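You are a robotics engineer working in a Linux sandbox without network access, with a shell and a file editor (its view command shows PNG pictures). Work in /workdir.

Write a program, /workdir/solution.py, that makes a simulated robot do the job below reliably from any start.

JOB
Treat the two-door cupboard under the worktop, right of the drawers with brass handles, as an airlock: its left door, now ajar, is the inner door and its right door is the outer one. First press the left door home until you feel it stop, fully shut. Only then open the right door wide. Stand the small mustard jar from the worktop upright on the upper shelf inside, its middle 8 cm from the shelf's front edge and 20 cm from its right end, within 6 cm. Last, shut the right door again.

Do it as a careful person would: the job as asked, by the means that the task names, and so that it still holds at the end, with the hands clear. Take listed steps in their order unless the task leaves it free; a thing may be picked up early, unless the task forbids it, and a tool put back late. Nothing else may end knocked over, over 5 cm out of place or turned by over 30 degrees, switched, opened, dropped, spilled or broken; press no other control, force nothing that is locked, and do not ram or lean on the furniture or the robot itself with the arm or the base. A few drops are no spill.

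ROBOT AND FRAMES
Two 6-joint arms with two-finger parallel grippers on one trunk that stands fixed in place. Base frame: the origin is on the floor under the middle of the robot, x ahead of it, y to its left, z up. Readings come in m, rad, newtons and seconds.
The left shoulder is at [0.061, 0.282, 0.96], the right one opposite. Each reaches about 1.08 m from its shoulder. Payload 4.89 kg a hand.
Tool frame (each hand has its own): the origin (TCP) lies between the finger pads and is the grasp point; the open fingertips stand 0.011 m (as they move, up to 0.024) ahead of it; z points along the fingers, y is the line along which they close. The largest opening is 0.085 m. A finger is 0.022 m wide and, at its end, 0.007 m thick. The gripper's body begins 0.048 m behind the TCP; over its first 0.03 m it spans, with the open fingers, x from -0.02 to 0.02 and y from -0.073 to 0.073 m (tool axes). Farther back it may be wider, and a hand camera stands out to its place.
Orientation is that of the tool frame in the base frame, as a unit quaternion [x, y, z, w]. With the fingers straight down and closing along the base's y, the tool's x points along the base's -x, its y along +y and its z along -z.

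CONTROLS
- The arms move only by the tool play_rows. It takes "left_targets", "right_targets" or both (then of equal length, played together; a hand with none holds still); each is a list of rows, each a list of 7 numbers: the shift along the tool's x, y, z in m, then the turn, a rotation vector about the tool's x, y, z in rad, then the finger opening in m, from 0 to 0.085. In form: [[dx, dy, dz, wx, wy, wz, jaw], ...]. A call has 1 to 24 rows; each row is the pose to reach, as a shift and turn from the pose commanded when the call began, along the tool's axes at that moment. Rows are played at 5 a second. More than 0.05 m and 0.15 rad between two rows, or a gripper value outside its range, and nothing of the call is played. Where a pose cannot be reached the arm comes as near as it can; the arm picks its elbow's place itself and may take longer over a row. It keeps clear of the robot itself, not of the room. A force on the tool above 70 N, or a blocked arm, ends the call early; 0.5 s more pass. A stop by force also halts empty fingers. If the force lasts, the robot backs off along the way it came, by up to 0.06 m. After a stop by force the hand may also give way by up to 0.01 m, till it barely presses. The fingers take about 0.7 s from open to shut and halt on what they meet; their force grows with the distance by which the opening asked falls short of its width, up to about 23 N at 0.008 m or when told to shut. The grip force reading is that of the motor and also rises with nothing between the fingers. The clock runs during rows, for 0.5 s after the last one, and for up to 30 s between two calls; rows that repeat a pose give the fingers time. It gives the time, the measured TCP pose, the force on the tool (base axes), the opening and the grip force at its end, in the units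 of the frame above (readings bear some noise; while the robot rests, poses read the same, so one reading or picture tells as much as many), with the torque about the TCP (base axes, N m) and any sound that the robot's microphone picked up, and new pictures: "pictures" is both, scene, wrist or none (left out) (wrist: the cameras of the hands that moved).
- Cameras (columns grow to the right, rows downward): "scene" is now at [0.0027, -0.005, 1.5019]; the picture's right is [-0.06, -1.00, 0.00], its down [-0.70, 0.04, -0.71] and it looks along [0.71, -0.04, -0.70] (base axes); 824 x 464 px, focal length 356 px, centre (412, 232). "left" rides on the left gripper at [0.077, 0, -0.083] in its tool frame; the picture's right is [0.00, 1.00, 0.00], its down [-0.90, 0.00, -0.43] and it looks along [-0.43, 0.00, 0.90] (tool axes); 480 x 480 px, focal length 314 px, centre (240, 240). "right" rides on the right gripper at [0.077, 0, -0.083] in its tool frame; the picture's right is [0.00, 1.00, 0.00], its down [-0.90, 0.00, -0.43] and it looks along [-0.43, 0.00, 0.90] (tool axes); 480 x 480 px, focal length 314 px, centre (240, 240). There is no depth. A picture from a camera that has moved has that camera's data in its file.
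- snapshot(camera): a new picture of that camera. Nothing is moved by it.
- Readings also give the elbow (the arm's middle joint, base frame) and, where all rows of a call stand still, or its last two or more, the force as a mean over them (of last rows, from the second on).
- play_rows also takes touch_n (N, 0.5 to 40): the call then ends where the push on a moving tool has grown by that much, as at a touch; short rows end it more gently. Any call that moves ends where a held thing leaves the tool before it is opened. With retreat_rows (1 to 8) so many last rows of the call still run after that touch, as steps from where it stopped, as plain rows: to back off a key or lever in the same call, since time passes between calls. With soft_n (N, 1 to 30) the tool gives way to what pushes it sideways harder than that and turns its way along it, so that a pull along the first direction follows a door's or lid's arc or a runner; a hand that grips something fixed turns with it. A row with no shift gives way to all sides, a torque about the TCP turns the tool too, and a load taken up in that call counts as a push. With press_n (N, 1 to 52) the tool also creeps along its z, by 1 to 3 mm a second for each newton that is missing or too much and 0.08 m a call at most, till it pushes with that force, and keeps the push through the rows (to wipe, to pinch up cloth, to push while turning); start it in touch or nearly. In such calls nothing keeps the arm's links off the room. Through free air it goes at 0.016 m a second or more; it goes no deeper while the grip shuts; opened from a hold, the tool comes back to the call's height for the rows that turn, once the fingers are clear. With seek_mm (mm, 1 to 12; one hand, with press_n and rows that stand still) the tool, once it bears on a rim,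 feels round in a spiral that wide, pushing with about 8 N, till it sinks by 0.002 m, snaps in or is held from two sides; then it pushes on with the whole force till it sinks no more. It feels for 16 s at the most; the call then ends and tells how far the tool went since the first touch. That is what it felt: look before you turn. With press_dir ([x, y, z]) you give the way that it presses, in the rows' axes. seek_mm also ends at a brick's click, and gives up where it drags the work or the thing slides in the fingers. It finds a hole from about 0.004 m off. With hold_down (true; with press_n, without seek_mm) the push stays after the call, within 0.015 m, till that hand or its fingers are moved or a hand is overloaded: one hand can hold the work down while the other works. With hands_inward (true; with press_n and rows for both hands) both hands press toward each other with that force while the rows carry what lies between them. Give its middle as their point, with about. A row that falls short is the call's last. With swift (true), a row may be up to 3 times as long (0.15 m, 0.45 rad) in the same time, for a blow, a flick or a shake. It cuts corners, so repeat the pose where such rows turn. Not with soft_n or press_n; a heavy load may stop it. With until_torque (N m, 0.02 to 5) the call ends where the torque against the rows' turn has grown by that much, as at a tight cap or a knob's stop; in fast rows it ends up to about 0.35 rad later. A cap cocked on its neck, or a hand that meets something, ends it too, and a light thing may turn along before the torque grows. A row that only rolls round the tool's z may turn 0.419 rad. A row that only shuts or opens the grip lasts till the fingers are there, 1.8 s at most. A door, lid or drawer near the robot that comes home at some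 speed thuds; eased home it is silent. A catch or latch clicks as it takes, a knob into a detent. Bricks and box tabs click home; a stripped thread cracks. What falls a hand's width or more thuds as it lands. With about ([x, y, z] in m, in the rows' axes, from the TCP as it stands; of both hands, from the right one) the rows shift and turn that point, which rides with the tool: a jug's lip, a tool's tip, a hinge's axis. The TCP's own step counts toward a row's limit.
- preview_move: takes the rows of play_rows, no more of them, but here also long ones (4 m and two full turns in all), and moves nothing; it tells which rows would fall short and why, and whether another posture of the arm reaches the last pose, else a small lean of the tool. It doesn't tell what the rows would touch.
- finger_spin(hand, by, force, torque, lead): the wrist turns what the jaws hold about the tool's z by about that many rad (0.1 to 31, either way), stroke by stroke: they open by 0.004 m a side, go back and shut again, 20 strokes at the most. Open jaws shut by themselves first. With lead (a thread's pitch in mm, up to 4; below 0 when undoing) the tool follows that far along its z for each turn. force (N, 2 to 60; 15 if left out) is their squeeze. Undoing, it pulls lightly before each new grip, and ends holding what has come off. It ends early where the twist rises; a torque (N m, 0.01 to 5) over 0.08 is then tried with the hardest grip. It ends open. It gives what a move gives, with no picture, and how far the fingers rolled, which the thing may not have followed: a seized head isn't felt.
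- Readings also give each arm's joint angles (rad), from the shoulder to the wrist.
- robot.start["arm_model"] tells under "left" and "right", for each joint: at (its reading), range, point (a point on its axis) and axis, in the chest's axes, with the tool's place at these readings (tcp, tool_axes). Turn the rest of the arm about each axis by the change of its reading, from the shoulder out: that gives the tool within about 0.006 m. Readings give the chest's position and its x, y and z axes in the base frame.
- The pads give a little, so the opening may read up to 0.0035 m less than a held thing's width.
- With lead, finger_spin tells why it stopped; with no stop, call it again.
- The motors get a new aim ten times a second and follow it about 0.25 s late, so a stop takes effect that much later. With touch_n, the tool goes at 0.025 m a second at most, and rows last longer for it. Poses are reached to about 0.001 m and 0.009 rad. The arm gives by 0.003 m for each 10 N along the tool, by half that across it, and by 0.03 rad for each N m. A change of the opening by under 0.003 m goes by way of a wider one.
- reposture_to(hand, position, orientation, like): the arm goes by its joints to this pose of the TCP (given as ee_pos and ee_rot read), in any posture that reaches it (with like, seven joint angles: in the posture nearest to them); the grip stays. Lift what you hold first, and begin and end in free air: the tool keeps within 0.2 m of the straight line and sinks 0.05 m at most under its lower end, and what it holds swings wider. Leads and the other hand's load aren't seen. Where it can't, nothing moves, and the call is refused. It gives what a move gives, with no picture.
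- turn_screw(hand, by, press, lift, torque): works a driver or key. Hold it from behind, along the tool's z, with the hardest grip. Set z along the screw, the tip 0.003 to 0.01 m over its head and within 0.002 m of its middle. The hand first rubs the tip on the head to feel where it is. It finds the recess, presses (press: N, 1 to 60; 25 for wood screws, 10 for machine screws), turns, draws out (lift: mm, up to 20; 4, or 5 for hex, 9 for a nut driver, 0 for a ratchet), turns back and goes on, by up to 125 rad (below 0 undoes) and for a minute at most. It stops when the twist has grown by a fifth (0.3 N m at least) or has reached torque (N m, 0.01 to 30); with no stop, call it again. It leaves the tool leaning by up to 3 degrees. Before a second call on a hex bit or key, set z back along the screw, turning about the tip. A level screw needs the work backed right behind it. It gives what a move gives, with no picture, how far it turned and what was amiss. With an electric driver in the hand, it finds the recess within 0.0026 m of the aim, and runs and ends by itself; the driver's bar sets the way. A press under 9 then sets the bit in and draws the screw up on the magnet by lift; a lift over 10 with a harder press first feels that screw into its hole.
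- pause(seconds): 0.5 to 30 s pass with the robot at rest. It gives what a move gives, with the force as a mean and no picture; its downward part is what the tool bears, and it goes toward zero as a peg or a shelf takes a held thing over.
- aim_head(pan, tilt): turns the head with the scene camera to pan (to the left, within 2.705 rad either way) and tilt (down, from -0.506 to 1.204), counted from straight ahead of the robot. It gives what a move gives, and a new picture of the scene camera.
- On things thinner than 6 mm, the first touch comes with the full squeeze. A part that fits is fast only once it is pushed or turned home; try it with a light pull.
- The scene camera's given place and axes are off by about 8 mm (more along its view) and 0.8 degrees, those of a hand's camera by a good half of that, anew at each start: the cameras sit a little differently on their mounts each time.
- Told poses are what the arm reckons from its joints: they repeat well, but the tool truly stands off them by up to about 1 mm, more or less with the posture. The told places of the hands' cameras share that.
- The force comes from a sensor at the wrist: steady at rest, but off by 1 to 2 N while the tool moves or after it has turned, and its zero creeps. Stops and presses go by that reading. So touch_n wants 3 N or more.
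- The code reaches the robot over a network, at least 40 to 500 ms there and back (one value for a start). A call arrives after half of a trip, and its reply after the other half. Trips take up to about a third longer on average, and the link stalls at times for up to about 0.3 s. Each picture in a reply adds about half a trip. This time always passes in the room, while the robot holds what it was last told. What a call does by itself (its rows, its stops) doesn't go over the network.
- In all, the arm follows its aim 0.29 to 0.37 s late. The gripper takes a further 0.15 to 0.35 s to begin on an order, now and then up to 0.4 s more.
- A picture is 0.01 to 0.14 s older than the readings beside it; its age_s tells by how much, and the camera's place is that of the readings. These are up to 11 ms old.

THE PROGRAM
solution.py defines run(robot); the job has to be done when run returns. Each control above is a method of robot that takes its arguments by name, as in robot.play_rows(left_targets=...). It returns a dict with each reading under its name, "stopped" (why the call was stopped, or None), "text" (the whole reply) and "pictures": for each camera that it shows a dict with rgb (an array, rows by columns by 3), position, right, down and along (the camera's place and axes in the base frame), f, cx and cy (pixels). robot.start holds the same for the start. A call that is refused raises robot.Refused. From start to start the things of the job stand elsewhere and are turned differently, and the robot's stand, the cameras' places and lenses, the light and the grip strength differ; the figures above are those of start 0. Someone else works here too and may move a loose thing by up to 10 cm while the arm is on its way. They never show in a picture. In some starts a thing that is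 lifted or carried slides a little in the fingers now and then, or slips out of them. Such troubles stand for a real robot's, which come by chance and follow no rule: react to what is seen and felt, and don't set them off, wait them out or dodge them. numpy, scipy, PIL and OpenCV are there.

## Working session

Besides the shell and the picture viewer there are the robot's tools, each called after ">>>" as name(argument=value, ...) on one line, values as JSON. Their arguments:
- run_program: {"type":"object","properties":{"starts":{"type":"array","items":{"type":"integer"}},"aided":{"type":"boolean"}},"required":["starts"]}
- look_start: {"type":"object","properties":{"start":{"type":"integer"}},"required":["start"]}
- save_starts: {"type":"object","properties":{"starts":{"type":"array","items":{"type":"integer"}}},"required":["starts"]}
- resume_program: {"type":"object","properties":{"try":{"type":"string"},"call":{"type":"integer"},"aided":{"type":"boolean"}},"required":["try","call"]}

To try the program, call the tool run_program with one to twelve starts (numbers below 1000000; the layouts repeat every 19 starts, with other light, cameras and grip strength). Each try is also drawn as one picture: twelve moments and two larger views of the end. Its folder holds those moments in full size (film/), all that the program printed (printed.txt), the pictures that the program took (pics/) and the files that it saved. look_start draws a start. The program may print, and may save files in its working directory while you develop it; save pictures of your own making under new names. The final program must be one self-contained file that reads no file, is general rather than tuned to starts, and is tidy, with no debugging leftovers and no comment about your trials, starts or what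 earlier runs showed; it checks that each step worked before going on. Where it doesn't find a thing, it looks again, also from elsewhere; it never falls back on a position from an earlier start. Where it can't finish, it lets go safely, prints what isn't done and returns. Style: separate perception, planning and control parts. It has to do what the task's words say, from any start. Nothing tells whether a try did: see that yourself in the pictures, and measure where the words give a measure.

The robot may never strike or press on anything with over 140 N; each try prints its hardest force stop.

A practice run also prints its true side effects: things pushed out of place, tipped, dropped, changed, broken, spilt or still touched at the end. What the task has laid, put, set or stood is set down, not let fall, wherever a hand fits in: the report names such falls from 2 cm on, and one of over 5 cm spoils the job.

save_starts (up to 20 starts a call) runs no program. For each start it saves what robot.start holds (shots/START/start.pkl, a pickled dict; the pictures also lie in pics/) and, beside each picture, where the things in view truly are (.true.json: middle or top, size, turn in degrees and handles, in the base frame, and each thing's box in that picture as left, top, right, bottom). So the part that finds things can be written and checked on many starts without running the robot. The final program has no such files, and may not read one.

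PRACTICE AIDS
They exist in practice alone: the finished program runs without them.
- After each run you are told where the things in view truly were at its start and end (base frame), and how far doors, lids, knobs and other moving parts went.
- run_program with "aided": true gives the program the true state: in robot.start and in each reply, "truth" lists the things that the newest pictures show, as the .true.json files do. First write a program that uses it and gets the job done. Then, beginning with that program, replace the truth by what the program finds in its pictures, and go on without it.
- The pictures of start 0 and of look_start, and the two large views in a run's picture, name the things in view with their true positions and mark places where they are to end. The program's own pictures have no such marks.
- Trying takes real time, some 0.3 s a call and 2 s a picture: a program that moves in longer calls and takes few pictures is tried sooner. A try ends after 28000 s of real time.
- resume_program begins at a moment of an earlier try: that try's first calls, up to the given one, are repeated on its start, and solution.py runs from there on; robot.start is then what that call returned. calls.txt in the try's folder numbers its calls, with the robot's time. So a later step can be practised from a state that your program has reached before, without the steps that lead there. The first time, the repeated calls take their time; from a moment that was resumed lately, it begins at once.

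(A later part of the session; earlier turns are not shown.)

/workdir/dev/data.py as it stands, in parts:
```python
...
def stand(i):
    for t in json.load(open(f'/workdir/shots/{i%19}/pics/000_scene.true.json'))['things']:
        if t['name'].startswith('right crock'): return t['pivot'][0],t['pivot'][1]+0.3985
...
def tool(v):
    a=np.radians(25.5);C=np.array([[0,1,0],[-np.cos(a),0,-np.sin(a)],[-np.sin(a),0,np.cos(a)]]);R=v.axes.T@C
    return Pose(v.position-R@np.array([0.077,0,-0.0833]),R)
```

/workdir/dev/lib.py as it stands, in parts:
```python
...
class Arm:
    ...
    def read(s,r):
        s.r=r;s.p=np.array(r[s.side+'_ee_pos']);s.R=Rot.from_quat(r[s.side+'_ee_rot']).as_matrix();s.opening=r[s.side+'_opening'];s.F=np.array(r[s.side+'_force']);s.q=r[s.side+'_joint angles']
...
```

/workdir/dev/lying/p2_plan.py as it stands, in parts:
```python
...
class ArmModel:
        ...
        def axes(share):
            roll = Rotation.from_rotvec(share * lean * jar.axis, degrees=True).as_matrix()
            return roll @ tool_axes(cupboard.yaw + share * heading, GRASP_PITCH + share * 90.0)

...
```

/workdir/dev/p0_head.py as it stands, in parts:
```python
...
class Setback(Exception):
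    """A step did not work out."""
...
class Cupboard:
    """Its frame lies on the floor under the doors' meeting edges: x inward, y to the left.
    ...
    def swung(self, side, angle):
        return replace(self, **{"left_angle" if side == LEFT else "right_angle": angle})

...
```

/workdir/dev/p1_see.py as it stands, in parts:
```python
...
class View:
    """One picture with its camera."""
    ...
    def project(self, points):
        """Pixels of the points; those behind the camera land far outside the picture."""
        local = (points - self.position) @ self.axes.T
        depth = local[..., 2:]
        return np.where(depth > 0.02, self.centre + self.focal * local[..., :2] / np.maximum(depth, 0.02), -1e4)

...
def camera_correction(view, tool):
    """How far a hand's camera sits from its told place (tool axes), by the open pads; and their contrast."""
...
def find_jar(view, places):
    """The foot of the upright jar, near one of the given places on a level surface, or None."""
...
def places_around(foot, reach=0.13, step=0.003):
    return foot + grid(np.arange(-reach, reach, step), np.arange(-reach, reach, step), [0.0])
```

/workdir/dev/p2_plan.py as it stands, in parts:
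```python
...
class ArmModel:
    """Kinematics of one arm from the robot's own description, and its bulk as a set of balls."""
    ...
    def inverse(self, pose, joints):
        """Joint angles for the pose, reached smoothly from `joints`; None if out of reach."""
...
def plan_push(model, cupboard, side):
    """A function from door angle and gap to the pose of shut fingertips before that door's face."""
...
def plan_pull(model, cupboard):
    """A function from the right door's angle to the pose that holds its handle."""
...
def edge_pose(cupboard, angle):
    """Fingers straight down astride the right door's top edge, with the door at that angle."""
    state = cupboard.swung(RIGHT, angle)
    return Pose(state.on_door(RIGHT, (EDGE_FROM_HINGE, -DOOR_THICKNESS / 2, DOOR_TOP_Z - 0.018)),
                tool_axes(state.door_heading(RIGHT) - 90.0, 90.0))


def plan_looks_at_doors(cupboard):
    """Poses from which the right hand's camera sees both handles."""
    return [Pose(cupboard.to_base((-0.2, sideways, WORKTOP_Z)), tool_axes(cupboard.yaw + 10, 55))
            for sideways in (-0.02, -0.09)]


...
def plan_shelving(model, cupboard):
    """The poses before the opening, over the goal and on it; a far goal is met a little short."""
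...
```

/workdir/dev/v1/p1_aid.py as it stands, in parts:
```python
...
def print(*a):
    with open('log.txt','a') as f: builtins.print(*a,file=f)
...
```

```bash
cd /workdir && for r in runs/011_start2002 runs/010_start37; do echo $r; grep -n -B7 -A8 'PRINT Trying' $r/log.txt | cut -c1-170; done; cat > dev/lint.py <<'E'
import ast,sys,re,builtins
src=open(sys.argv[1]).read();t=ast.parse(src)
defs=set();uses=[]
for n in ast.walk(t):
    if isinstance(n,(ast.FunctionDef,ast.ClassDef)): defs.add(n.name)
    elif isinstance(n,ast.Name): (defs.add if isinstance(n.ctx,ast.Store) else uses.append)(n.id)
    elif isinstance(n,ast.Attribute): (defs.add if isinstance(n.ctx,ast.Store) else uses.append)(n.attr)
    elif isinstance(n,ast.alias): defs.add(n.asname or n.name)
    elif isinstance(n,ast.arg): defs.add(n.arg)
print('unused',sorted(defs-set(uses)))
print('undefined',sorted({n.id for n in ast.walk(t) if isinstance(n,ast.Name)}-defs-set(dir(builtins))))
for f in ast.walk(t):
    if isinstance(f,ast.FunctionDef):
        st={n.id for n in ast.walk(f) if isinstance(n,ast.Name) and isinstance(n.ctx,ast.Store)}|{n.arg for n in ast.walk(f) if isinstance(n,ast.arg)}
        ld={n.id for n in ast.walk(f) if isinstance(n,ast.Name) and isinstance(n.ctx,ast.Load)}
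        if st-ld-{'_'}: print(f.name,st-ld-{'_'})
E
python dev/lint.py dev/final.py
```

```text
runs/011_start2002
48-    # jar (array([0.986 , 0.2622, 0.9442]), np.float32(0.57), np.float32(0.56))
49-    # plan ('grasp the jar', (0,), np.float64(0.063))
50-   l 91.8 [0.9144 0.2626 1.0058] F [-0.4, 0.2, 0.3] o 0.0851 g 0.1  
51-    # jar (array([0.9913, 0.2624, 0.9442]), np.float32(0.56), np.float32(0.4))
52-   l 96.3 [0.9828 0.2615 0.9483] F [-0.6, -0.3, 0.1] o 0.0851 g 0.0  
53-   l 98.3 [0.9827 0.2619 0.9482] F [-0.4, -0.6, -0.4] o 0.0588 g 36.8  
54-   l 101.3 [0.9831 0.2624 0.9917] F [-0.5, -0.3, -0.5] o 0.0504 g 34.0  
55:PRINT Trying to stand the jar on the shelf: the jar is not held by its body.
56-STEP let_go Cupboard(x=np.float64(0.7846950291028628), y=np.float64(0.14906321702649833), yaw=np.float64(-0.07312309396627345), left_angle=0.0, right_angle=98.0, shelf
57-   l 102.2 [0.9831 0.2625 0.9917] F [-0.8, -0.7, -0.5] o 0.0504 g 33.6  
58-   l 103.5 [0.9822 0.2615 0.9915] F [0.6, 0.7, 0.2] o 0.0504 g 34.0  stopped in row 4 (left hand): the force on the tool changed by as much as was asked; the commanded
59-    TEXT time: 103.5 | left_ee_pos: [0.9822, 0.2615, 0.9915] | left_ee_rot: [-0.002, 0.904, 0.003, 0.427] | left_force: [0.6, 0.7, 0.2] | left_ft_torque: [0.02, 0.04, 
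60-   l 105.7 [0.9823 0.2614 0.9904] F [0.5, 0.1, 0.4] o 0.0851 g 0.0  
61-   l 106.5 [0.9824 0.2614 0.9904] F [0.2, 0.2, -0.2] o 0.0851 g 0.1  
62-   l 108.0 [0.929  0.2617 1.0351] F [0.5, 0.2, -0.2] o 0.0851 g 0.1  
63-STEP shelve_jar Cupboard(x=np.float64(0.7846950291028628), y=np.float64(0.14906321702649833), yaw=np.float64(-0.07312309396627345), left_angle=0.0, right_angle=98.0, s
runs/010_start37
46-    # jar (array([0.8908, 0.0982, 0.9442]), np.float32(0.84), np.float32(0.51))
47-    # plan ('grasp the jar', (0,), np.float64(0.063))
48-   l 91.1 [0.8192 0.0986 1.0053] F [1.7, -0.4, -0.3] o 0.0848 g 0.0  
49-    # jar (array([0.8751, 0.0954, 0.9442]), np.float32(0.49), np.float32(0.45))
50-   l 95.7 [0.8881 0.0984 0.9484] F [0.6, -0.2, -0.1] o 0.0848 g 0.0  
51-   l 98.0 [0.8882 0.0985 0.9484] F [-0.1, 0.1, -0.1] o 0.0582 g 39.7  
52-   l 99.4 [0.8877 0.0989 0.9951] F [0.1, 3.7, 3.0] o 0.0528 g 3.8  
53:PRINT Trying to stand the jar on the shelf: the jar is not held by its body.
54-STEP let_go Cupboard(x=np.float64(0.7844612750236416), y=np.float64(0.0994592950408233), yaw=np.float64(-0.0741053707837096), left_angle=0.0, right_angle=98.0, shelf_s
55-   l 101.0 [0.8873 0.098  0.9955] F [-0.3, 2.5, 2.7] o 0.0506 g 36.9  
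56-   l 102.2 [0.8872 0.0983 0.9954] F [0.4, 1.8, 0.8] o 0.0506 g 36.8  stopped in row 1 (left hand): the force on the tool changed by as much as was asked; the commanded
57-   l 103.7 [0.8874 0.0975 0.9954] F [0.0, 0.6, 0.3] o 0.0851 g 0.1  
58-   l 104.7 [0.8874 0.0975 0.9954] F [-0.2, 0.8, 0.0] o 0.0851 g 0.1  
59-   l 106.3 [0.8335 0.098  1.0397] F [0.1, -0.2, 0.3] o 0.0851 g 0.0  
60-STEP shelve_jar Cupboard(x=np.float64(0.7844612750236416), y=np.float64(0.0994592950408233), yaw=np.float64(-0.0741053707837096), left_angle=0.0, right_angle=98.0, she
61-    # plan ('reach the shelf', (0.0, 5), np.float64(0.037))
unused ['_', '__init__', 'run']
undefined []
```

```bash
cd /workdir/dev && cat > build.sh <<'E'
cd /workdir/dev && cat p0_head.py p1_see.py p2_plan.py p3_ctrl.py p4_job.py > final.py && cp final.py ../solution.py && python lint.py final.py
E
sh build.sh && cat > rep2.py <<'E'
import sys,glob,json,cv2,numpy as np
import final as F
from data import stand,tool
def load(f):
    p=json.load(open(f[:-4]+'.json'));p['rgb']=cv2.imread(f)[...,::-1];return p
runs=sorted(sum([glob.glob(f'/workdir/runs/{a}_start*') for a in sys.argv[1:]],[]))
tiles=[]
for r in runs:
    n=int(r.split('start')[-1]);X,Y=stand(n);goal=np.array([X+0.117,Y-0.3985+0.219,0.52])
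    fs=sorted(glob.glob(r+'/pics/*_left.png'));v=F.View(load(fs[1]));s,_=F.camera_correction(v,tool(v))
    low=[f for f in fs if json.load(open(f[:-4]+'.json'))['position'][2]<0.7]
    p=load(low[-1]);T=tool(F.View(p));v=F.View(p,T.axes@s);foot=F.find_jar(v,F.places_around(goal))
    hand=T.position+0.09*T.axes[:,2]
    print(n,n%19,'seen',None if foot is None else (1000*(foot-goal)[:2]).round(),'hand',(1000*(hand-goal)[:2]+[3,0]).round(),'|',[l[:90] for l in open(r+'/printed.txt').read().strip().split('\n') if not l.startswith('Done')])
    im=np.ascontiguousarray(p['rgb'][...,::-1]);a=np.linspace(0,2*np.pi,60)
    cv2.polylines(im,[v.project(goal+0.06*np.c_[np.cos(a),np.sin(a),0*a]).astype(np.int32)],True,(0,255,0),2)
    im=cv2.resize(im,(240,240),interpolation=cv2.INTER_AREA);cv2.putText(im,str(n),(4,18),0,0.6,(0,255,0),2);tiles.append(im)
while len(tiles)%6: tiles.append(np.zeros((240,240,3),np.uint8))
cv2.imwrite('/workdir/dev/sheet.png',np.vstack([np.hstack(tiles[i:i+6]) for i in range(0,len(tiles),6)]))
E
python rep2.py 011; md5sum ../solution.py
```

```text
unused ['_', '__init__', 'run']
undefined []
2001 6 seen [10.  5.] hand [-8.  2.] | []
2002 7 seen [ 4. -2.] hand [-8. -2.] | ['Trying to stand the jar on the shelf: the jar is not held by its body.']
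2003 8 seen [-4.  1.] hand [-18.  -1.] | []
2004 9 seen [5. 5.] hand [-11.   1.] | []
2005 10 seen [8. 4.] hand [-5.  1.] | []
2006 11 seen [ 6. -1.] hand [-4. -2.] | []
2007 12 seen [11.  1.] hand [-5. -1.] | []
2008 13 seen [ 9. -0.] hand [-3. -2.] | []
2009 14 seen [12.  0.] hand [-8. -3.] | []
2010 15 seen [7. 6.] hand [-10.   1.] | []
2011 16 seen [5. 3.] hand [-6.  1.] | []
2012 17 seen [14.  2.] hand [-4. -2.] | []
9d8a83a975f304caeaff7b34876ae6e3  ../solution.py
```

>>> run_program(starts=[3001,3002,3003,3004,3005,3006,3007,3008,3009,3010,3011,3012])

```text
start 3001: the program ran to its end; ended at 183 s after 68 calls; force stops 0; side effects: none; picture: runs/012_start3001/film.png
truly, at the start (base frame, m): left crockery cupboard door middle [0.725, 0.308, 0.511], turned to 20.0 degrees (shut 0.0, open 108.0); right crockery cupboard door middle [0.794, -0.099, 0.511], turned to 0.0 degrees (shut 0.0, open 108.0); mustard jar middle [0.893, 0.099, 0.943], turned 41.0 degrees; top crockery cupboard shelf top [1.082, 0.1, 0.52], turned -90.0 degrees; lid middle [0.893, 0.099, 0.983], turned 41.0 degrees
truly, at the end (base frame, m): left crockery cupboard door middle [0.794, 0.299, 0.511], turned to -0.0 degrees (shut 0.0, open 108.0); right crockery cupboard door middle [0.794, -0.099, 0.511], turned to -0.0 degrees (shut 0.0, open 108.0)
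truly, parts that move: left crockery cupboard door turns from 0 (shut) to 108 (open) degrees: 20 at the start, -0 to 20 on the way, -0 at the end; right crockery cupboard door turns from 0 (shut) to 108 (open) degrees: 0 at the start, 0 to 98.1 on the way, -0 at the end
Done: the jar stands on the upper shelf and both doors are shut.

start 3002: the program ran to its end; ended at 184 s after 68 calls; force stops 0; side effects: none; picture: runs/012_start3002/film.png
truly, at the start (base frame, m): left crockery cupboard door middle [0.725, 0.358, 0.511], turned to 20.0 degrees (shut 0.0, open 108.0); right crockery cupboard door middle [0.794, -0.049, 0.511], turned to 0.0 degrees (shut 0.0, open 108.0); mustard jar middle [1.015, 0.189, 0.943], turned -92.0 degrees
truly, at the end (base frame, m): left crockery cupboard door middle [0.794, 0.349, 0.511], turned to -0.0 degrees (shut 0.0, open 108.0); right crockery cupboard door middle [0.794, -0.049, 0.511], turned to -0.0 degrees (shut 0.0, open 108.0)
truly, parts that move: left crockery cupboard door turns from 0 (shut) to 108 (open) degrees: 20 at the start, -0 to 20 on the way, -0 at the end; right crockery cupboard door turns from 0 (shut) to 108 (open) degrees: 0 at the start, 0 to 97.9 on the way, -0 at the end
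Done: the jar stands on the upper shelf and both doors are shut.

start 3003: the program ran to its end; ended at 202 s after 84 calls; force stops 0; side effects: none; picture: runs/012_start3003/film.png
truly, at the start (base frame, m): left crockery cupboard door middle [0.625, 0.408, 0.511], turned to 20.0 degrees (shut 0.0, open 108.0); right crockery cupboard door middle [0.694, 0.001, 0.511], turned to 0.0 degrees (shut 0.0, open 108.0); mustard jar middle [0.794, 0.264, 0.943], turned -113.0 degrees; lid middle [0.794, 0.264, 0.983], turned -113.0 degrees
truly, at the end (base frame, m): left crockery cupboard door middle [0.694, 0.399, 0.511], turned to -0.0 degrees (shut 0.0, open 108.0); right crockery cupboard door middle [0.694, 0.001, 0.511], turned to -0.0 degrees (shut 0.0, open 108.0); wire hook hanger middle [0.798, -0.299, 0.945], turned -90.0 degrees; pak choi leaf middle [0.793, -0.439, 0.957], turned 76.0 degrees; cress leaf middle [0.802, -0.402, 0.953], turned -53.0 degrees; radish sprout middle [0.804, -0.446, 0.972], turned -169.0 degrees; radish sprout middle [0.831, -0.36, 0.967], turned -68.0 degrees; pak choi leaf middle [0.803, -0.46, 0.965], turned -164.0 degrees; cress sprig middle [0.813, -0.423, 0.949], turned -80.0 degrees; lettuce leaf middle [0.832, -0.401, 0.967], turned 70.0 degrees; cress leaf middle [0.826, -0.389, 0.943], turned -116.0 degrees; cress sprig middle [0.839, -0.382, 0.966], turned 171.0 degrees; cress sprig middle [0.824, -0.449, 0.982], turned 50.0 degrees; cress leaf middle [0.818, -0.439, 0.957], turned -144.0 degrees; cress sprig middle [0.831, -0.429, 0.96], turned -90.0 degrees
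truly, parts that move: left crockery cupboard door turns from 0 (shut) to 108 (open) degrees: 20 at the start, -0 to 20 on the way, -0 at the end; right crockery cupboard door turns from 0 (shut) to 108 (open) degrees: 0 at the start, 0 to 97.9 on the way, -0 at the end
Trying to stand the jar on the shelf: the jar is not held by its body.
Done: the jar stands on the upper shelf and both doors are shut.

start 3004: the program ran to its end; ended at 169 s after 68 calls; force stops 0; side effects: none; picture: runs/012_start3004/film.png
truly, at the start (base frame, m): left crockery cupboard door middle [0.675, 0.358, 0.511], turned to 20.0 degrees (shut 0.0, open 108.0); right crockery cupboard door middle [0.744, -0.049, 0.511], turned to 0.0 degrees (shut 0.0, open 108.0); mustard jar middle [0.847, 0.17, 0.943], turned 80.0 degrees; lid middle [0.847, 0.17, 0.983], turned 80.0 degrees
truly, at the end (base frame, m): left crockery cupboard door middle [0.744, 0.349, 0.511], turned to -0.0 degrees (shut 0.0, open 108.0); right crockery cupboard door middle [0.744, -0.049, 0.511], turned to -0.0 degrees (shut 0.0, open 108.0)
truly, parts that move: left crockery cupboard door turns from 0 (shut) to 108 (open) degrees: 20 at the start, -0 to 20 on the way, -0 at the end; right crockery cupboard door turns from 0 (shut) to 108 (open) degrees: 0 at the start, 0 to 98.2 on the way, -0 at the end
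Done: the jar stands on the upper shelf and both doors are shut.

start 3005: the program ran to its end; ended at 169 s after 68 calls; force stops 0; side effects: none; picture: runs/012_start3005/film.png
truly, at the start (base frame, m): left crockery cupboard door middle [0.725, 0.358, 0.511], turned to 20.0 degrees (shut 0.0, open 108.0); right crockery cupboard door middle [0.794, -0.049, 0.511], turned to 0.0 degrees (shut 0.0, open 108.0); mustard jar middle [0.894, 0.121, 0.943], turned -126.0 degrees; lid middle [0.894, 0.121, 0.983], turned -126.0 degrees
truly, at the end (base frame, m): left crockery cupboard door middle [0.794, 0.349, 0.511], turned to -0.0 degrees (shut 0.0, open 108.0); right crockery cupboard door middle [0.794, -0.049, 0.511], turned to -0.0 degrees (shut 0.0, open 108.0)
truly, parts that move: left crockery cupboard door turns from 0 (shut) to 108 (open) degrees: 20 at the start, -0 to 20 on the way, -0 at the end; right crockery cupboard door turns from 0 (shut) to 108 (open) degrees: 0 at the start, 0 to 98.2 on the way, -0 at the end
Done: the jar stands on the upper shelf and both doors are shut.

start 3006: the program ran to its end; ended at 196 s after 84 calls; force stops 0; side effects: none; picture: runs/012_start3006/film.png
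truly, at the start (base frame, m): left crockery cupboard door middle [0.625, 0.408, 0.511], turned to 20.0 degrees (shut 0.0, open 108.0); right crockery cupboard door middle [0.694, 0.001, 0.511], turned to 0.0 degrees (shut 0.0, open 108.0); mustard jar middle [0.899, 0.159, 0.943], turned 33.0 degrees; lid middle [0.899, 0.159, 0.983], turned 33.0 degrees
truly, at the end (base frame, m): left crockery cupboard door middle [0.694, 0.399, 0.511], turned to -0.0 degrees (shut 0.0, open 108.0); right crockery cupboard door middle [0.694, 0.001, 0.511], turned to -0.0 degrees (shut 0.0, open 108.0); wire hook hanger middle [0.798, -0.299, 0.945], turned -90.0 degrees; pak choi leaf middle [0.793, -0.439, 0.957], turned 76.0 degrees; cress leaf middle [0.802, -0.402, 0.953], turned -53.0 degrees; radish sprout middle [0.831, -0.36, 0.967], turned -68.0 degrees; pak choi leaf middle [0.803, -0.46, 0.965], turned -164.0 degrees; cress sprig middle [0.813, -0.423, 0.949], turned -80.0 degrees; lettuce leaf middle [0.832, -0.401, 0.967], turned 70.0 degrees; cress leaf middle [0.826, -0.389, 0.943], turned -116.0 degrees; cress sprig middle [0.839, -0.382, 0.966], turned 171.0 degrees; cress sprig middle [0.824, -0.449, 0.982], turned 50.0 degrees
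truly, parts that move: left crockery cupboard door turns from 0 (shut) to 108 (open) degrees: 20 at the start, -0 to 20 on the way, -0 at the end; right crockery cupboard door turns from 0 (shut) to 108 (open) degrees: 0 at the start, 0 to 98.2 on the way, -0 at the end
Trying to stand the jar on the shelf: the jar is not held by its body.
Done: the jar stands on the upper shelf and both doors are shut.

start 3007: the program ran to its end; ended at 173 s after 68 calls; force stops 0; side effects: none; picture: runs/012_start3007/film.png
truly, at the start (base frame, m): left crockery cupboard door middle [0.625, 0.358, 0.511], turned to 20.0 degrees (shut 0.0, open 108.0); right crockery cupboard door middle [0.694, -0.049, 0.511], turned to 0.0 degrees (shut 0.0, open 108.0); mustard jar middle [0.869, 0.208, 0.943], turned -139.0 degrees; wire hook hanger middle [0.798, -0.35, 0.945], turned -90.0 degrees; lid middle [0.869, 0.208, 0.983], turned -139.0 degrees; radish sprout middle [0.831, -0.41, 0.967], turned -68.0 degrees; cress leaf middle [0.802, -0.452, 0.953], turned -53.0 degrees; cress sprig middle [0.839, -0.432, 0.966], turned 171.0 degrees
truly, at the end (base frame, m): left crockery cupboard door middle [0.694, 0.349, 0.511], turned to -0.0 degrees (shut 0.0, open 108.0); right crockery cupboard door middle [0.694, -0.049, 0.511], turned to -0.0 degrees (shut 0.0, open 108.0); wire hook hanger middle [0.798, -0.35, 0.945], turned -90.0 degrees; pak choi leaf middle [0.793, -0.489, 0.957], turned 76.0 degrees
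truly, parts that move: left crockery cupboard door turns from 0 (shut) to 108 (open) degrees: 20 at the start, -0 to 20 on the way, -0 at the end; right crockery cupboard door turns from 0 (shut) to 108 (open) degrees: 0 at the start, 0 to 97.7 on the way, -0 at the end; kitchen scale tare button slides from 0 (shut) to 2 (open) mm: -0 at the start, -0 to -0 on the way, -0 at the end
Done: the jar stands on the upper shelf and both doors are shut.

start 3008: the program ran to its end; ended at 165 s after 68 calls; force stops 0; side effects: none; picture: runs/012_start3008/film.png
truly, at the start (base frame, m): left crockery cupboard door middle [0.625, 0.358, 0.511], turned to 20.0 degrees (shut 0.0, open 108.0); right crockery cupboard door middle [0.694, -0.049, 0.511], turned to 0.0 degrees (shut 0.0, open 108.0); mustard jar middle [0.79, 0.137, 0.943], turned 153.0 degrees; wire hook hanger middle [0.798, -0.35, 0.945], turned -90.0 degrees; lid middle [0.79, 0.137, 0.983], turned 153.0 degrees; radish sprout middle [0.831, -0.41, 0.967], turned -68.0 degrees; cress leaf middle [0.802, -0.452, 0.953], turned -53.0 degrees; cress sprig middle [0.839, -0.432, 0.966], turned 171.0 degrees; lettuce leaf middle [0.832, -0.451, 0.967], turned 70.0 degrees; pak choi leaf middle [0.793, -0.489, 0.957], turned 76.0 degrees; cress leaf middle [0.86, -0.409, 0.953], turned -4.0 degrees; radish sprout middle [0.804, -0.496, 0.972], turned -169.0 degrees; cress sprig middle [0.852, -0.462, 0.986], turned -74.0 degrees; cress leaf middle [0.865, -0.425, 0.955], turned 66.0 degrees; cress sprig middle [0.823, -0.5, 0.982], turned 50.0 degrees; cress sprig middle [0.831, -0.479, 0.96], turned -90.0 degrees
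truly, at the end (base frame, m): left crockery cupboard door middle [0.694, 0.349, 0.511], turned to -0.0 degrees (shut 0.0, open 108.0); right crockery cupboard door middle [0.694, -0.049, 0.511], turned to -0.0 degrees (shut 0.0, open 108.0); wire hook hanger middle [0.798, -0.35, 0.945], turned -90.0 degrees; cress leaf middle [0.802, -0.452, 0.953], turned -53.0 degrees; pak choi leaf middle [0.793, -0.489, 0.957], turned 76.0 degrees
truly, parts that move: left crockery cupboard door turns from 0 (shut) to 108 (open) degrees: 20 at the start, -0 to 20 on the way, -0 at the end; right crockery cupboard door turns from 0 (shut) to 108 (open) degrees: 0 at the start, 0 to 97.7 on the way, -0 at the end
Done: the jar stands on the upper shelf and both doors are shut.

start 3009: the program ran to its end; ended at 185 s after 68 calls; force stops 0; side effects: none; picture: runs/012_start3009/film.png
truly, at the start (base frame, m): left crockery cupboard door middle [0.725, 0.358, 0.511], turned to 20.0 degrees (shut 0.0, open 108.0); right crockery cupboard door middle [0.794, -0.049, 0.511], turned to 0.0 degrees (shut 0.0, open 108.0); mustard jar middle [0.989, 0.262, 0.943], turned -22.0 degrees; top crockery cupboard shelf top [1.082, 0.15, 0.52], turned -90.0 degrees; wire hook hanger middle [0.898, -0.35, 0.945], turned -90.0 degrees
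truly, at the end (base frame, m): left crockery cupboard door middle [0.794, 0.349, 0.511], turned to -0.0 degrees (shut 0.0, open 108.0); right crockery cupboard door middle [0.794, -0.049, 0.511], turned to -0.0 degrees (shut 0.0, open 108.0)
truly, parts that move: left crockery cupboard door turns from 0 (shut) to 108 (open) degrees: 20 at the start, -0 to 20 on the way, -0 at the end; right crockery cupboard door turns from 0 (shut) to 108 (open) degrees: 0 at the start, 0 to 97.4 on the way, -0 at the end; kitchen scale tare button slides from 0 (shut) to 2 (open) mm: -0 at the start, -0 to -0 on the way, -0 at the end
Done: the jar stands on the upper shelf and both doors are shut.

start 3010: the program ran to its end; ended at 191 s after 68 calls; force stops 0; side effects: none; picture: runs/012_start3010/film.png
truly, at the start (base frame, m): left crockery cupboard door middle [0.775, 0.358, 0.511], turned to 20.0 degrees (shut 0.0, open 108.0); right crockery cupboard door middle [0.844, -0.049, 0.511], turned to 0.0 degrees (shut 0.0, open 108.0); mustard jar middle [1.062, 0.275, 0.943], turned 119.0 degrees; top crockery cupboard shelf top [1.132, 0.15, 0.52], turned -90.0 degrees
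truly, at the end (base frame, m): left crockery cupboard door middle [0.844, 0.349, 0.511], turned to -0.0 degrees (shut 0.0, open 108.0); right crockery cupboard door middle [0.844, -0.049, 0.511], turned to -0.0 degrees (shut 0.0, open 108.0)
truly, parts that move: left crockery cupboard door turns from 0 (shut) to 108 (open) degrees: 20 at the start, -0 to 20 on the way, -0 at the end; right crockery cupboard door turns from 0 (shut) to 108 (open) degrees: 0 at the start, 0 to 98.4 on the way, -0 at the end; kitchen scale tare button slides from 0 (shut) to 2 (open) mm: -0 at the start, -0 to -0 on the way, -0 at the end
Done: the jar stands on the upper shelf and both doors are shut.

start 3011: the program ran to its end; ended at 189 s after 68 calls; force stops 0; side effects: none; picture: runs/012_start3011/film.png
truly, at the start (base frame, m): left crockery cupboard door middle [0.675, 0.358, 0.511], turned to 20.0 degrees (shut 0.0, open 108.0); right crockery cupboard door middle [0.744, -0.049, 0.511], turned to 0.0 degrees (shut 0.0, open 108.0); mustard jar middle [0.88, 0.251, 0.943], turned 155.0 degrees; lid middle [0.88, 0.251, 0.983], turned 155.0 degrees; wire hook hanger middle [0.848, -0.35, 0.945], turned -90.0 degrees
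truly, at the end (base frame, m): left crockery cupboard door middle [0.744, 0.349, 0.511], turned to -0.0 degrees (shut 0.0, open 108.0); right crockery cupboard door middle [0.744, -0.049, 0.511], turned to -0.0 degrees (shut 0.0, open 108.0)
truly, parts that move: left crockery cupboard door turns from 0 (shut) to 108 (open) degrees: 20 at the start, -0 to 20 on the way, -0 at the end; right crockery cupboard door turns from 0 (shut) to 108 (open) degrees: 0 at the start, 0 to 97.8 on the way, -0 at the end; kitchen scale tare button slides from 0 (shut) to 2 (open) mm: -0 at the start, -0 to -0 on the way, -0 at the end
Done: the jar stands on the upper shelf and both doors are shut.

start 3012: the program ran to its end; ended at 165 s after 68 calls; force stops 0; side effects: none; picture: runs/012_start3012/film.png
truly, at the start (base frame, m): left crockery cupboard door middle [0.625, 0.408, 0.511], turned to 20.0 degrees (shut 0.0, open 108.0); right crockery cupboard door middle [0.694, 0.001, 0.511], turned to 0.0 degrees (shut 0.0, open 108.0); mustard jar middle [0.778, 0.255, 0.943], turned 45.0 degrees; lid middle [0.778, 0.255, 0.983], turned 45.0 degrees
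truly, at the end (base frame, m): left crockery cupboard door middle [0.694, 0.399, 0.511], turned to -0.0 degrees (shut 0.0, open 108.0); right crockery cupboard door middle [0.694, 0.001, 0.511], turned to -0.0 degrees (shut 0.0, open 108.0); wire hook hanger middle [0.798, -0.3, 0.945], turned -90.0 degrees; pak choi leaf middle [0.793, -0.439, 0.957], turned 76.0 degrees; cress leaf middle [0.802, -0.402, 0.953], turned -53.0 degrees; radish sprout middle [0.831, -0.36, 0.967], turned -68.0 degrees; pak choi leaf middle [0.803, -0.461, 0.965], turned -164.0 degrees; lettuce leaf middle [0.832, -0.401, 0.967], turned 70.0 degrees; cress sprig middle [0.839, -0.382, 0.966], turned 171.0 degrees; cress sprig middle [0.823, -0.45, 0.982], turned 50.0 degrees; cress sprig middle [0.831, -0.429, 0.96], turned -90.0 degrees
truly, parts that move: left crockery cupboard door turns from 0 (shut) to 108 (open) degrees: 20 at the start, -0 to 20 on the way, -0 at the end; right crockery cupboard door turns from 0 (shut) to 108 (open) degrees: 0 at the start, 0 to 97.9 on the way, -0 at the end; kitchen scale tare button slides from 0 (shut) to 2 (open) mm: -0 at the start, -0 to -0 on the way, -0 at the end
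Done: the jar stands on the upper shelf and both doors are shut.
```

```bash
cd /workdir/dev && python rep2.py 012; for n in 3003 3006; do sed -n 39,48p ../runs/012_start$n/calls.txt | tr '\n' ';'; echo; done
```

```text
3001 18 seen [-17.  -6.] hand [-8. -2.] | []
3002 0 seen [2. 2.] hand [-7.  1.] | []
3003 1 seen [14.  0.] hand [-5. -1.] | ['Trying to stand the jar on the shelf: the jar is not held by its body.']
3004 2 seen [4. 1.] hand [-7.  1.] | []
3005 3 seen [14.  1.] hand [-5. -1.] | []
3006 4 seen [ 9. -0.] hand [-4. -3.] | ['Trying to stand the jar on the shelf: the jar is not held by its body.']
3007 5 seen [9. 1.] hand [-4. -0.] | []
3008 6 seen [22.  4.] hand [-5. -2.] | []
3009 7 seen [10.  4.] hand [-3. -1.] | []
3010 8 seen [-1. -2.] hand [-18.  -4.] | []
3011 9 seen [9. 1.] hand [-7. -3.] | []
3012 10 seen [8. 2.] hand [-4. -0.] | []
39 96.5 s play_rows;40 96.7 s snapshot;41 101.9 s play_rows;42 104.1 s play_rows;43 105.7 s play_rows;44 107.4 s play_rows;45 108.6 s play_rows;46 110.2 s play_rows;47 111.2 s play_rows;48 112.8 s play_rows;
39 92.2 s play_rows;40 92.4 s snapshot;41 97.3 s play_rows;42 99.3 s play_rows;43 101.6 s play_rows;44 102.6 s play_rows;45 103.8 s play_rows;46 105.3 s play_rows;47 106.3 s play_rows;48 107.9 s play_rows;
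```

View /workdir/dev/sheet.png

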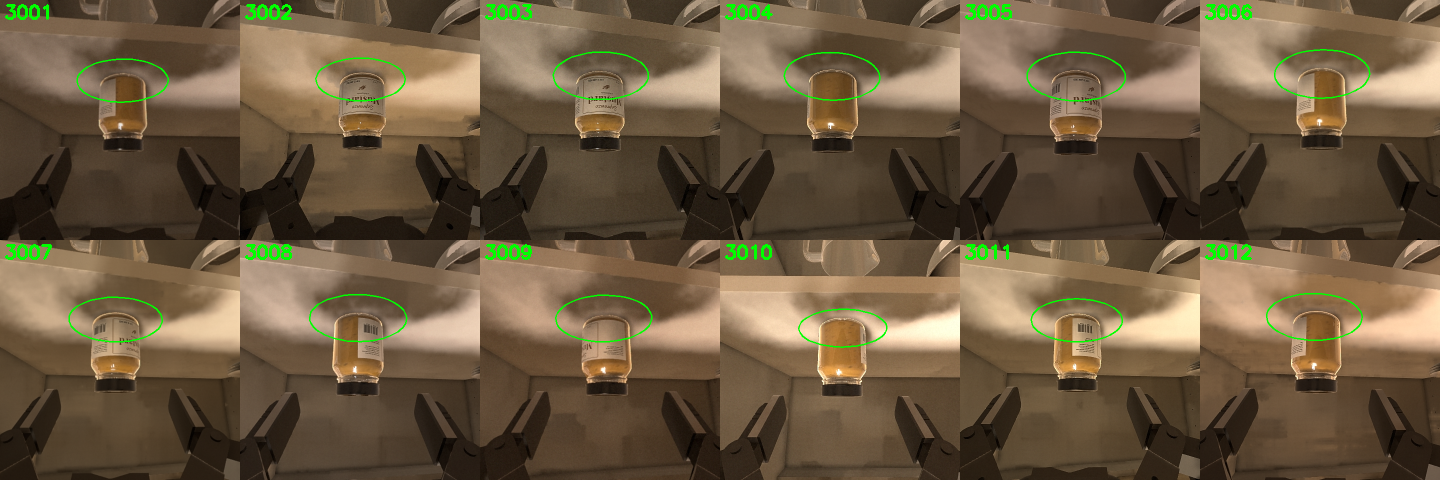

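```bash
cd /workdir/dev && cat > t10.py <<'E'
import pickle,numpy as np,final as F
from data import stand
print(sorted({(round(stand(i)[0],3),round(stand(i)[1],2)) for i in range(19)}))
st=pickle.load(open('/workdir/shots/2/start.pkl','rb'));L,R=F.ArmModel(st,'left'),F.ArmModel(st,'right')
def ok(f):
    try: f();return True
    except F.Setback: return False
def reach(m,poses,c=None):
    j=m.home
    for p in poses:
        j=m.inverse(p,j)
        if j is None: raise F.Setback()
for X in (0.585,0.635,0.685,0.735,0.785,0.835,0.885):
    row=[]
    for Y in (0.0,0.05,0.1,0.15,0.2,0.25,0.3,0.35):
        c=F.Cupboard(X,Y,0,20,0,0.037,0.52);s=c.swung(1,0);w=s.swung(-1,98)
        t={'L':lambda:F.plan_push(L,c,1),'P':lambda:F.plan_pull(R,s),'E':lambda:reach(R,[F.edge_pose(s,a) for a in (36,42,70,98)]),
           'S':lambda:F.plan_shelving(L,w),'R':lambda:F.plan_push(R,s.swung(-1,36),-1),'D':lambda:reach(R,F.plan_looks_at_doors(s))}
        row.append('%-6s'%(''.join(k for k,f in t.items() if not ok(f)) or '.'))
    print(X,*row)
E
python t10.py
```

```text
[(0.635, 0.25), (0.685, 0.15), (0.685, 0.2), (0.735, 0.15), (0.785, 0.1), (0.785, 0.15), (0.785, 0.2), (0.835, 0.15)]
0.585 P      P      .      .      .      .      .      .     
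0.635 P      .      .      .      .      .      .      .     
0.685 .      .      .      .      .      .      .      .     
0.735 .      .      .      .      .      .      .      .     
0.785 S      .      .      .      .      .      .      .     
0.835 S      S      .      .      .      .      .      .     
0.885 S      S      S      S      .      .      .      P     
```

```bash
cd /workdir/dev && python -c "
from data import stand
print([(i,round(stand(i)[0],3),round(stand(i)[1],2)) for i in range(19)])"
cat > p7_blind.py <<'E'


def _blind(name, count):
    real, calls = globals()[name], [0]
    def fake(*a, **k):
        calls[0] += 1
        found = real(*a, **k)
        print('DEV', name, calls[0], 'hidden' if calls[0] <= count else 'used', found is not None)
        return None if calls[0] <= count else found
    globals()[name] = fake
_blind('find_cupboard', 2); _blind('sharpen_cupboard', 1); _blind('find_shelf', 1); _blind('find_jar', 5)
E
cat final.py p7_blind.py > ../solution.py
```

```text
[(0, 0.785, 0.15), (1, 0.685, 0.2), (2, 0.735, 0.15), (3, 0.785, 0.15), (4, 0.685, 0.2), (5, 0.685, 0.15), (6, 0.685, 0.15), (7, 0.785, 0.15), (8, 0.835, 0.15), (9, 0.735, 0.15), (10, 0.685, 0.2), (11, 0.685, 0.2), (12, 0.735, 0.15), (13, 0.785, 0.15), (14, 0.685, 0.2), (15, 0.635, 0.25), (16, 0.685, 0.2), (17, 0.785, 0.2), (18, 0.785, 0.1)]
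```

>>> run_program(starts=[15,8,18], aided=true)

```text
start 15: the program ran to its end; ended at 197 s after 92 calls; force stops 0; side effects: none; picture: runs/013_start15/film.png
truly, at the start (base frame, m): left crockery cupboard door middle [0.575, 0.458, 0.511], turned to 20.0 degrees (shut 0.0, open 108.0); right crockery cupboard door middle [0.644, 0.051, 0.511], turned to 0.0 degrees (shut 0.0, open 108.0); mustard jar middle [0.793, 0.303, 0.943], turned 93.0 degrees; lid middle [0.793, 0.303, 0.983], turned 93.0 degrees; wire hook hanger middle [0.748, -0.25, 0.945], turned -90.0 degrees
truly, at the end (base frame, m): left crockery cupboard door middle [0.644, 0.449, 0.511], turned to -0.0 degrees (shut 0.0, open 108.0); right crockery cupboard door middle [0.644, 0.051, 0.511], turned to -0.0 degrees (shut 0.0, open 108.0); wire hook hanger middle [0.748, -0.25, 0.945], turned -90.0 degrees; pak choi leaf middle [0.743, -0.389, 0.957], turned 76.0 degrees; cress leaf middle [0.752, -0.352, 0.953], turned -53.0 degrees; radish sprout middle [0.754, -0.396, 0.972], turned -169.0 degrees; pak choi leaf middle [0.753, -0.411, 0.965], turned -164.0 degrees; cress leaf middle [0.759, -0.385, 0.95], turned -124.0 degrees; cress sprig middle [0.762, -0.373, 0.949], turned -80.0 degrees; lettuce leaf middle [0.782, -0.351, 0.967], turned 70.0 degrees; cress sprig middle [0.773, -0.4, 0.982], turned 50.0 degrees; radish sprout middle [0.781, -0.31, 0.967], turned -68.0 degrees; cress leaf middle [0.768, -0.39, 0.957], turned -144.0 degrees; cress leaf middle [0.776, -0.339, 0.943], turned -116.0 degrees; cress sprig middle [0.789, -0.332, 0.966], turned 171.0 degrees; cress sprig middle [0.781, -0.379, 0.96], turned -90.0 degrees
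truly, parts that move: left crockery cupboard door turns from 0 (shut) to 108 (open) degrees: 20 at the start, -0 to 20 on the way, -0 at the end; right crockery cupboard door turns from 0 (shut) to 108 (open) degrees: 0 at the start, 0 to 97.6 on the way, -0 at the end
DEV find_cupboard 1 hidden True
DEV find_cupboard 2 hidden True
DEV find_cupboard 3 used True
DEV sharpen_cupboard 1 hidden True
DEV sharpen_cupboard 2 used True
DEV find_shelf 1 hidden True
DEV find_shelf 2 used True
DEV find_jar 1 hidden True
DEV find_jar 2 hidden True
DEV find_jar 3 hidden True
DEV find_jar 4 hidden True
DEV find_jar 5 hidden True
DEV find_jar 6 used True
DEV find_jar 7 used True
DEV find_jar 8 used True
DEV find_jar 9 used True
Done: the jar stands on the upper shelf and both doors are shut.

start 8: the program ran to its end; ended at 201 s after 92 calls; force stops 0; side effects: none; picture: runs/013_start8/film.png
truly, at the start (base frame, m): left crockery cupboard door middle [0.775, 0.358, 0.511], turned to 20.0 degrees (shut 0.0, open 108.0); right crockery cupboard door middle [0.844, -0.049, 0.511], turned to 0.0 degrees (shut 0.0, open 108.0); mustard jar middle [1.062, 0.275, 0.943], turned 119.0 degrees; top crockery cupboard shelf top [1.132, 0.15, 0.52], turned -90.0 degrees
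truly, at the end (base frame, m): left crockery cupboard door middle [0.844, 0.349, 0.511], turned to -0.0 degrees (shut 0.0, open 108.0); right crockery cupboard door middle [0.844, -0.049, 0.511], turned to -0.0 degrees (shut 0.0, open 108.0)
truly, parts that move: left crockery cupboard door turns from 0 (shut) to 108 (open) degrees: 20 at the start, -0 to 20 on the way, -0 at the end; right crockery cupboard door turns from 0 (shut) to 108 (open) degrees: 0 at the start, 0 to 97 on the way, -0 at the end; kitchen scale tare button slides from 0 (shut) to 2 (open) mm: -0 at the start, -0 to -0 on the way, -0 at the end
DEV find_cupboard 1 hidden True
DEV find_cupboard 2 hidden True
DEV find_cupboard 3 used True
DEV sharpen_cupboard 1 hidden True
DEV sharpen_cupboard 2 used True
DEV find_shelf 1 hidden True
DEV find_shelf 2 used True
DEV find_jar 1 hidden True
DEV find_jar 2 hidden True
DEV find_jar 3 hidden True
DEV find_jar 4 hidden True
DEV find_jar 5 hidden True
DEV find_jar 6 used True
DEV find_jar 7 used True
DEV find_jar 8 used True
DEV find_jar 9 used True
Done: the jar stands on the upper shelf and both doors are shut.

start 18: the program ran to its end; ended at 218 s after 92 calls; force stops 0; side effects: none; picture: runs/013_start18/film.png
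truly, at the start (base frame, m): left crockery cupboard door middle [0.725, 0.308, 0.511], turned to 20.0 degrees (shut 0.0, open 108.0); right crockery cupboard door middle [0.794, -0.099, 0.511], turned to 0.0 degrees (shut 0.0, open 108.0); mustard jar middle [0.893, 0.099, 0.943], turned 41.0 degrees; top crockery cupboard shelf top [1.082, 0.1, 0.52], turned -90.0 degrees; lid middle [0.893, 0.099, 0.983], turned 41.0 degrees
truly, at the end (base frame, m): left crockery cupboard door middle [0.794, 0.299, 0.511], turned to -0.0 degrees (shut 0.0, open 108.0); right crockery cupboard door middle [0.794, -0.099, 0.511], turned to -0.0 degrees (shut 0.0, open 108.0)
truly, parts that move: left crockery cupboard door turns from 0 (shut) to 108 (open) degrees: 20 at the start, -0 to 20 on the way, -0 at the end; right crockery cupboard door turns from 0 (shut) to 108 (open) degrees: 0 at the start, 0 to 98.3 on the way, -0 at the end
DEV find_cupboard 1 hidden True
DEV find_cupboard 2 hidden True
DEV find_cupboard 3 used True
DEV sharpen_cupboard 1 hidden True
DEV sharpen_cupboard 2 used True
DEV find_shelf 1 hidden True
DEV find_shelf 2 used True
DEV find_jar 1 hidden True
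DEV find_jar 2 hidden True
DEV find_jar 3 hidden True
DEV find_jar 4 hidden True
DEV find_jar 5 hidden True
DEV find_jar 6 used True
DEV find_jar 7 used True
DEV find_jar 8 used True
DEV find_jar 9 used True
Done: the jar stands on the upper shelf and both doors are shut.
```

```bash
cd /workdir/dev && sh build.sh && md5sum ../solution.py && grep -nE 'open\(|truth|start [0-9]|DEV|sure\(|log\(' ../solution.py; sed -n '/^# The job/,$p' ../solution.py | sed -n 1,125p
```

```text
unused ['_', '__init__', 'run']
undefined []
9d8a83a975f304caeaff7b34876ae6e3  ../solution.py
134:        self.light = np.log((red + green + blue) / 3 + 12.0)
# The job: its steps in their order, each one checked, and tried again after a setback.
# --------------------------------------------------------------------------------------

REST = {"left": Pose(np.array([0.44, 0.48, 1.12]), tool_axes(-20, 65)),
        "right": Pose(np.array([0.44, -0.27, 1.12]), tool_axes(30, 65))}
VIEWPOINTS = ((0.15, 0.8, (0.0, 0.0, 0.0)), (0.3, 0.7, (0.08, -0.12, 0.04)), (0.0, 0.9, (0.08, 0.1, 0.04)))
SHUT_ANGLE_SEEN, SHUT_DEPTH_FELT, GOAL_SEEN = 8.0, 0.022, 0.75 * GOAL_TOLERANCE
JAR_GRIP = 2 * JAR_RADIUS - 0.002


class Job:
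    def __init__(self, robot):
        self.robot = robot
        self.left, self.right = Hand(robot, "left"), Hand(robot, "right")
        self.cupboard = None
        self.jar_left_worktop = False

    # Looking round

    def overviews(self, *hands):
        """Pictures from the head and these hands, each time from another place."""
        for pan, tilt, shift in VIEWPOINTS:
            for hand in hands:
                hand.travel(REST[hand.side].shifted(shift), jaw=OPEN)
            self.robot.aim_head(pan=pan, tilt=tilt)
            yield [View(self.robot.snapshot(camera="scene")["pictures"]["scene"])] + [hand.look() for hand in hands]

    def views_inside(self):
        """Pictures of the open cupboard from the left hand, each time from another height."""
        before, _, _ = plan_shelving(self.left.model, self.cupboard)
        self.left.travel(before.at_height(TRANSIT_Z), jaw=OPEN)
        for pose in plan_looks_inside(self.cupboard, before):
            self.left.travel(pose)
            yield self.left.look()

    def survey(self):
        for views in self.overviews(self.left, self.right):
            self.cupboard = find_cupboard(views)
            if self.cupboard is not None:
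                return
        raise Setback("no pair of doors with the left one ajar is in sight")

    def review_door(self, side):
        """Takes the door's angle from new pictures."""
        angle = find_door_angle(next(self.overviews(self.left, self.right)), self.cupboard, side)
        self.cupboard = self.cupboard.swung(side, angle if angle > SHUT_ANGLE_SEEN else 0.0)

    def measure_shelf(self):
        views = []
        for view in self.views_inside():
            views.append(view)
            measured = find_shelf(views, self.cupboard) if len(views) > 1 else None
            if measured is not None:
                self.cupboard = measured
                self.withdraw(self.left)
                return
        raise Setback("its front edge is not in sight")

    def locate_jar(self):
        """The jar's foot: sighted from afar, then confirmed from close by."""
        if self.jar_left_worktop:
            for view in self.views_inside():
                foot = self.look_closely(find_jar(view, shelf_places(self.cupboard)))
                if foot is not None:
                    return foot
            self.withdraw(self.left)
        for views in self.overviews(self.left):
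            for view in views:
                foot = self.look_closely(find_jar(view, worktop_places(self.cupboard)))
                if foot is not None:
                    return foot
        raise Setback("the jar is not seen standing anywhere")

    def look_closely(self, foot):
        """The sighted jar's foot as seen from just above it, following it if it is moved; or None."""
        for _ in range(3):
            if foot is None:
                break
            aim = foot
            self.left.travel(plan_close_look(self.left.model, self.cupboard, aim), jaw=OPEN)
            foot = find_jar(self.left.look(), places_around(aim))
            if foot is not None and np.linalg.norm(foot - aim) < 0.04:
                return foot
        return None

    # The doors

    def press_home(self, hand, side):
        """Pushes the door shut with the fingertips until they feel it stop."""
        cupboard, ajar = self.cupboard, self.cupboard.door_angle(side)
        pose = plan_push(hand.model, cupboard, side)
        ready = pose(ajar, gap=0.04)
        hand.travel(ready.at_height(TRANSIT_Z), ready, jaw=SHUT)
        stopped = (hand.feel_towards(*map(pose, sweep(ajar, min(ajar, NEARLY_SHUT_ANGLE), 5)), force=12, step=0.02)
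                   or hand.feel_towards(pose(0.0), pose(0.0, gap=-0.035), force=12, step=0.0015))
        depth = cupboard.to_local(hand.pose.position)[0] + fingertip_lead(hand.pose.axes, cupboard.yaw)
        self.withdraw(hand, backing=0.07)
        if not stopped or depth < -SHUT_DEPTH_FELT:
            self.review_door(side)
            raise Setback("the door was not felt to stop at its frame")
        self.cupboard = cupboard.swung(side, 0.0).moved(depth, 0.0)

    def shut_left_door(self):
        self.press_home(self.left, LEFT)
        self.left.travel(REST["left"], jaw=OPEN)
        for pose in plan_looks_at_doors(self.cupboard):
            self.right.travel(pose, jaw=OPEN)
            sharpened = sharpen_cupboard([self.right.look()], self.cupboard)
            if sharpened is not None:
                self.cupboard = sharpened
                return
        self.review_door(LEFT)
        raise Setback("the doors are not seen to be shut")

    def pull_handle(self):
        """Opens the right door by its handle, far enough to be taken by its top edge."""
        hand, ajar = self.right, self.cupboard.right_angle
        pose = plan_pull(hand.model, self.cupboard)
        ready = pose(ajar).backed(0.1)
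        hand.travel(ready.at_height(hand.pose.position[2]), ready, pose(ajar).backed(0.04), jaw=0.055)
        hand.feel_towards(pose(ajar), force=8)
        hand.set_jaw(SHUT, soft_n=4)
        if hand.holds(BAR_THICKNESS):
            hand.move(map(pose, sweep(ajar, HANDLE_ANGLE)), soft_n=8)
        pulled = hand.holds(BAR_THICKNESS) and hand.distance_to(pose(HANDLE_ANGLE)) < 0.03
```

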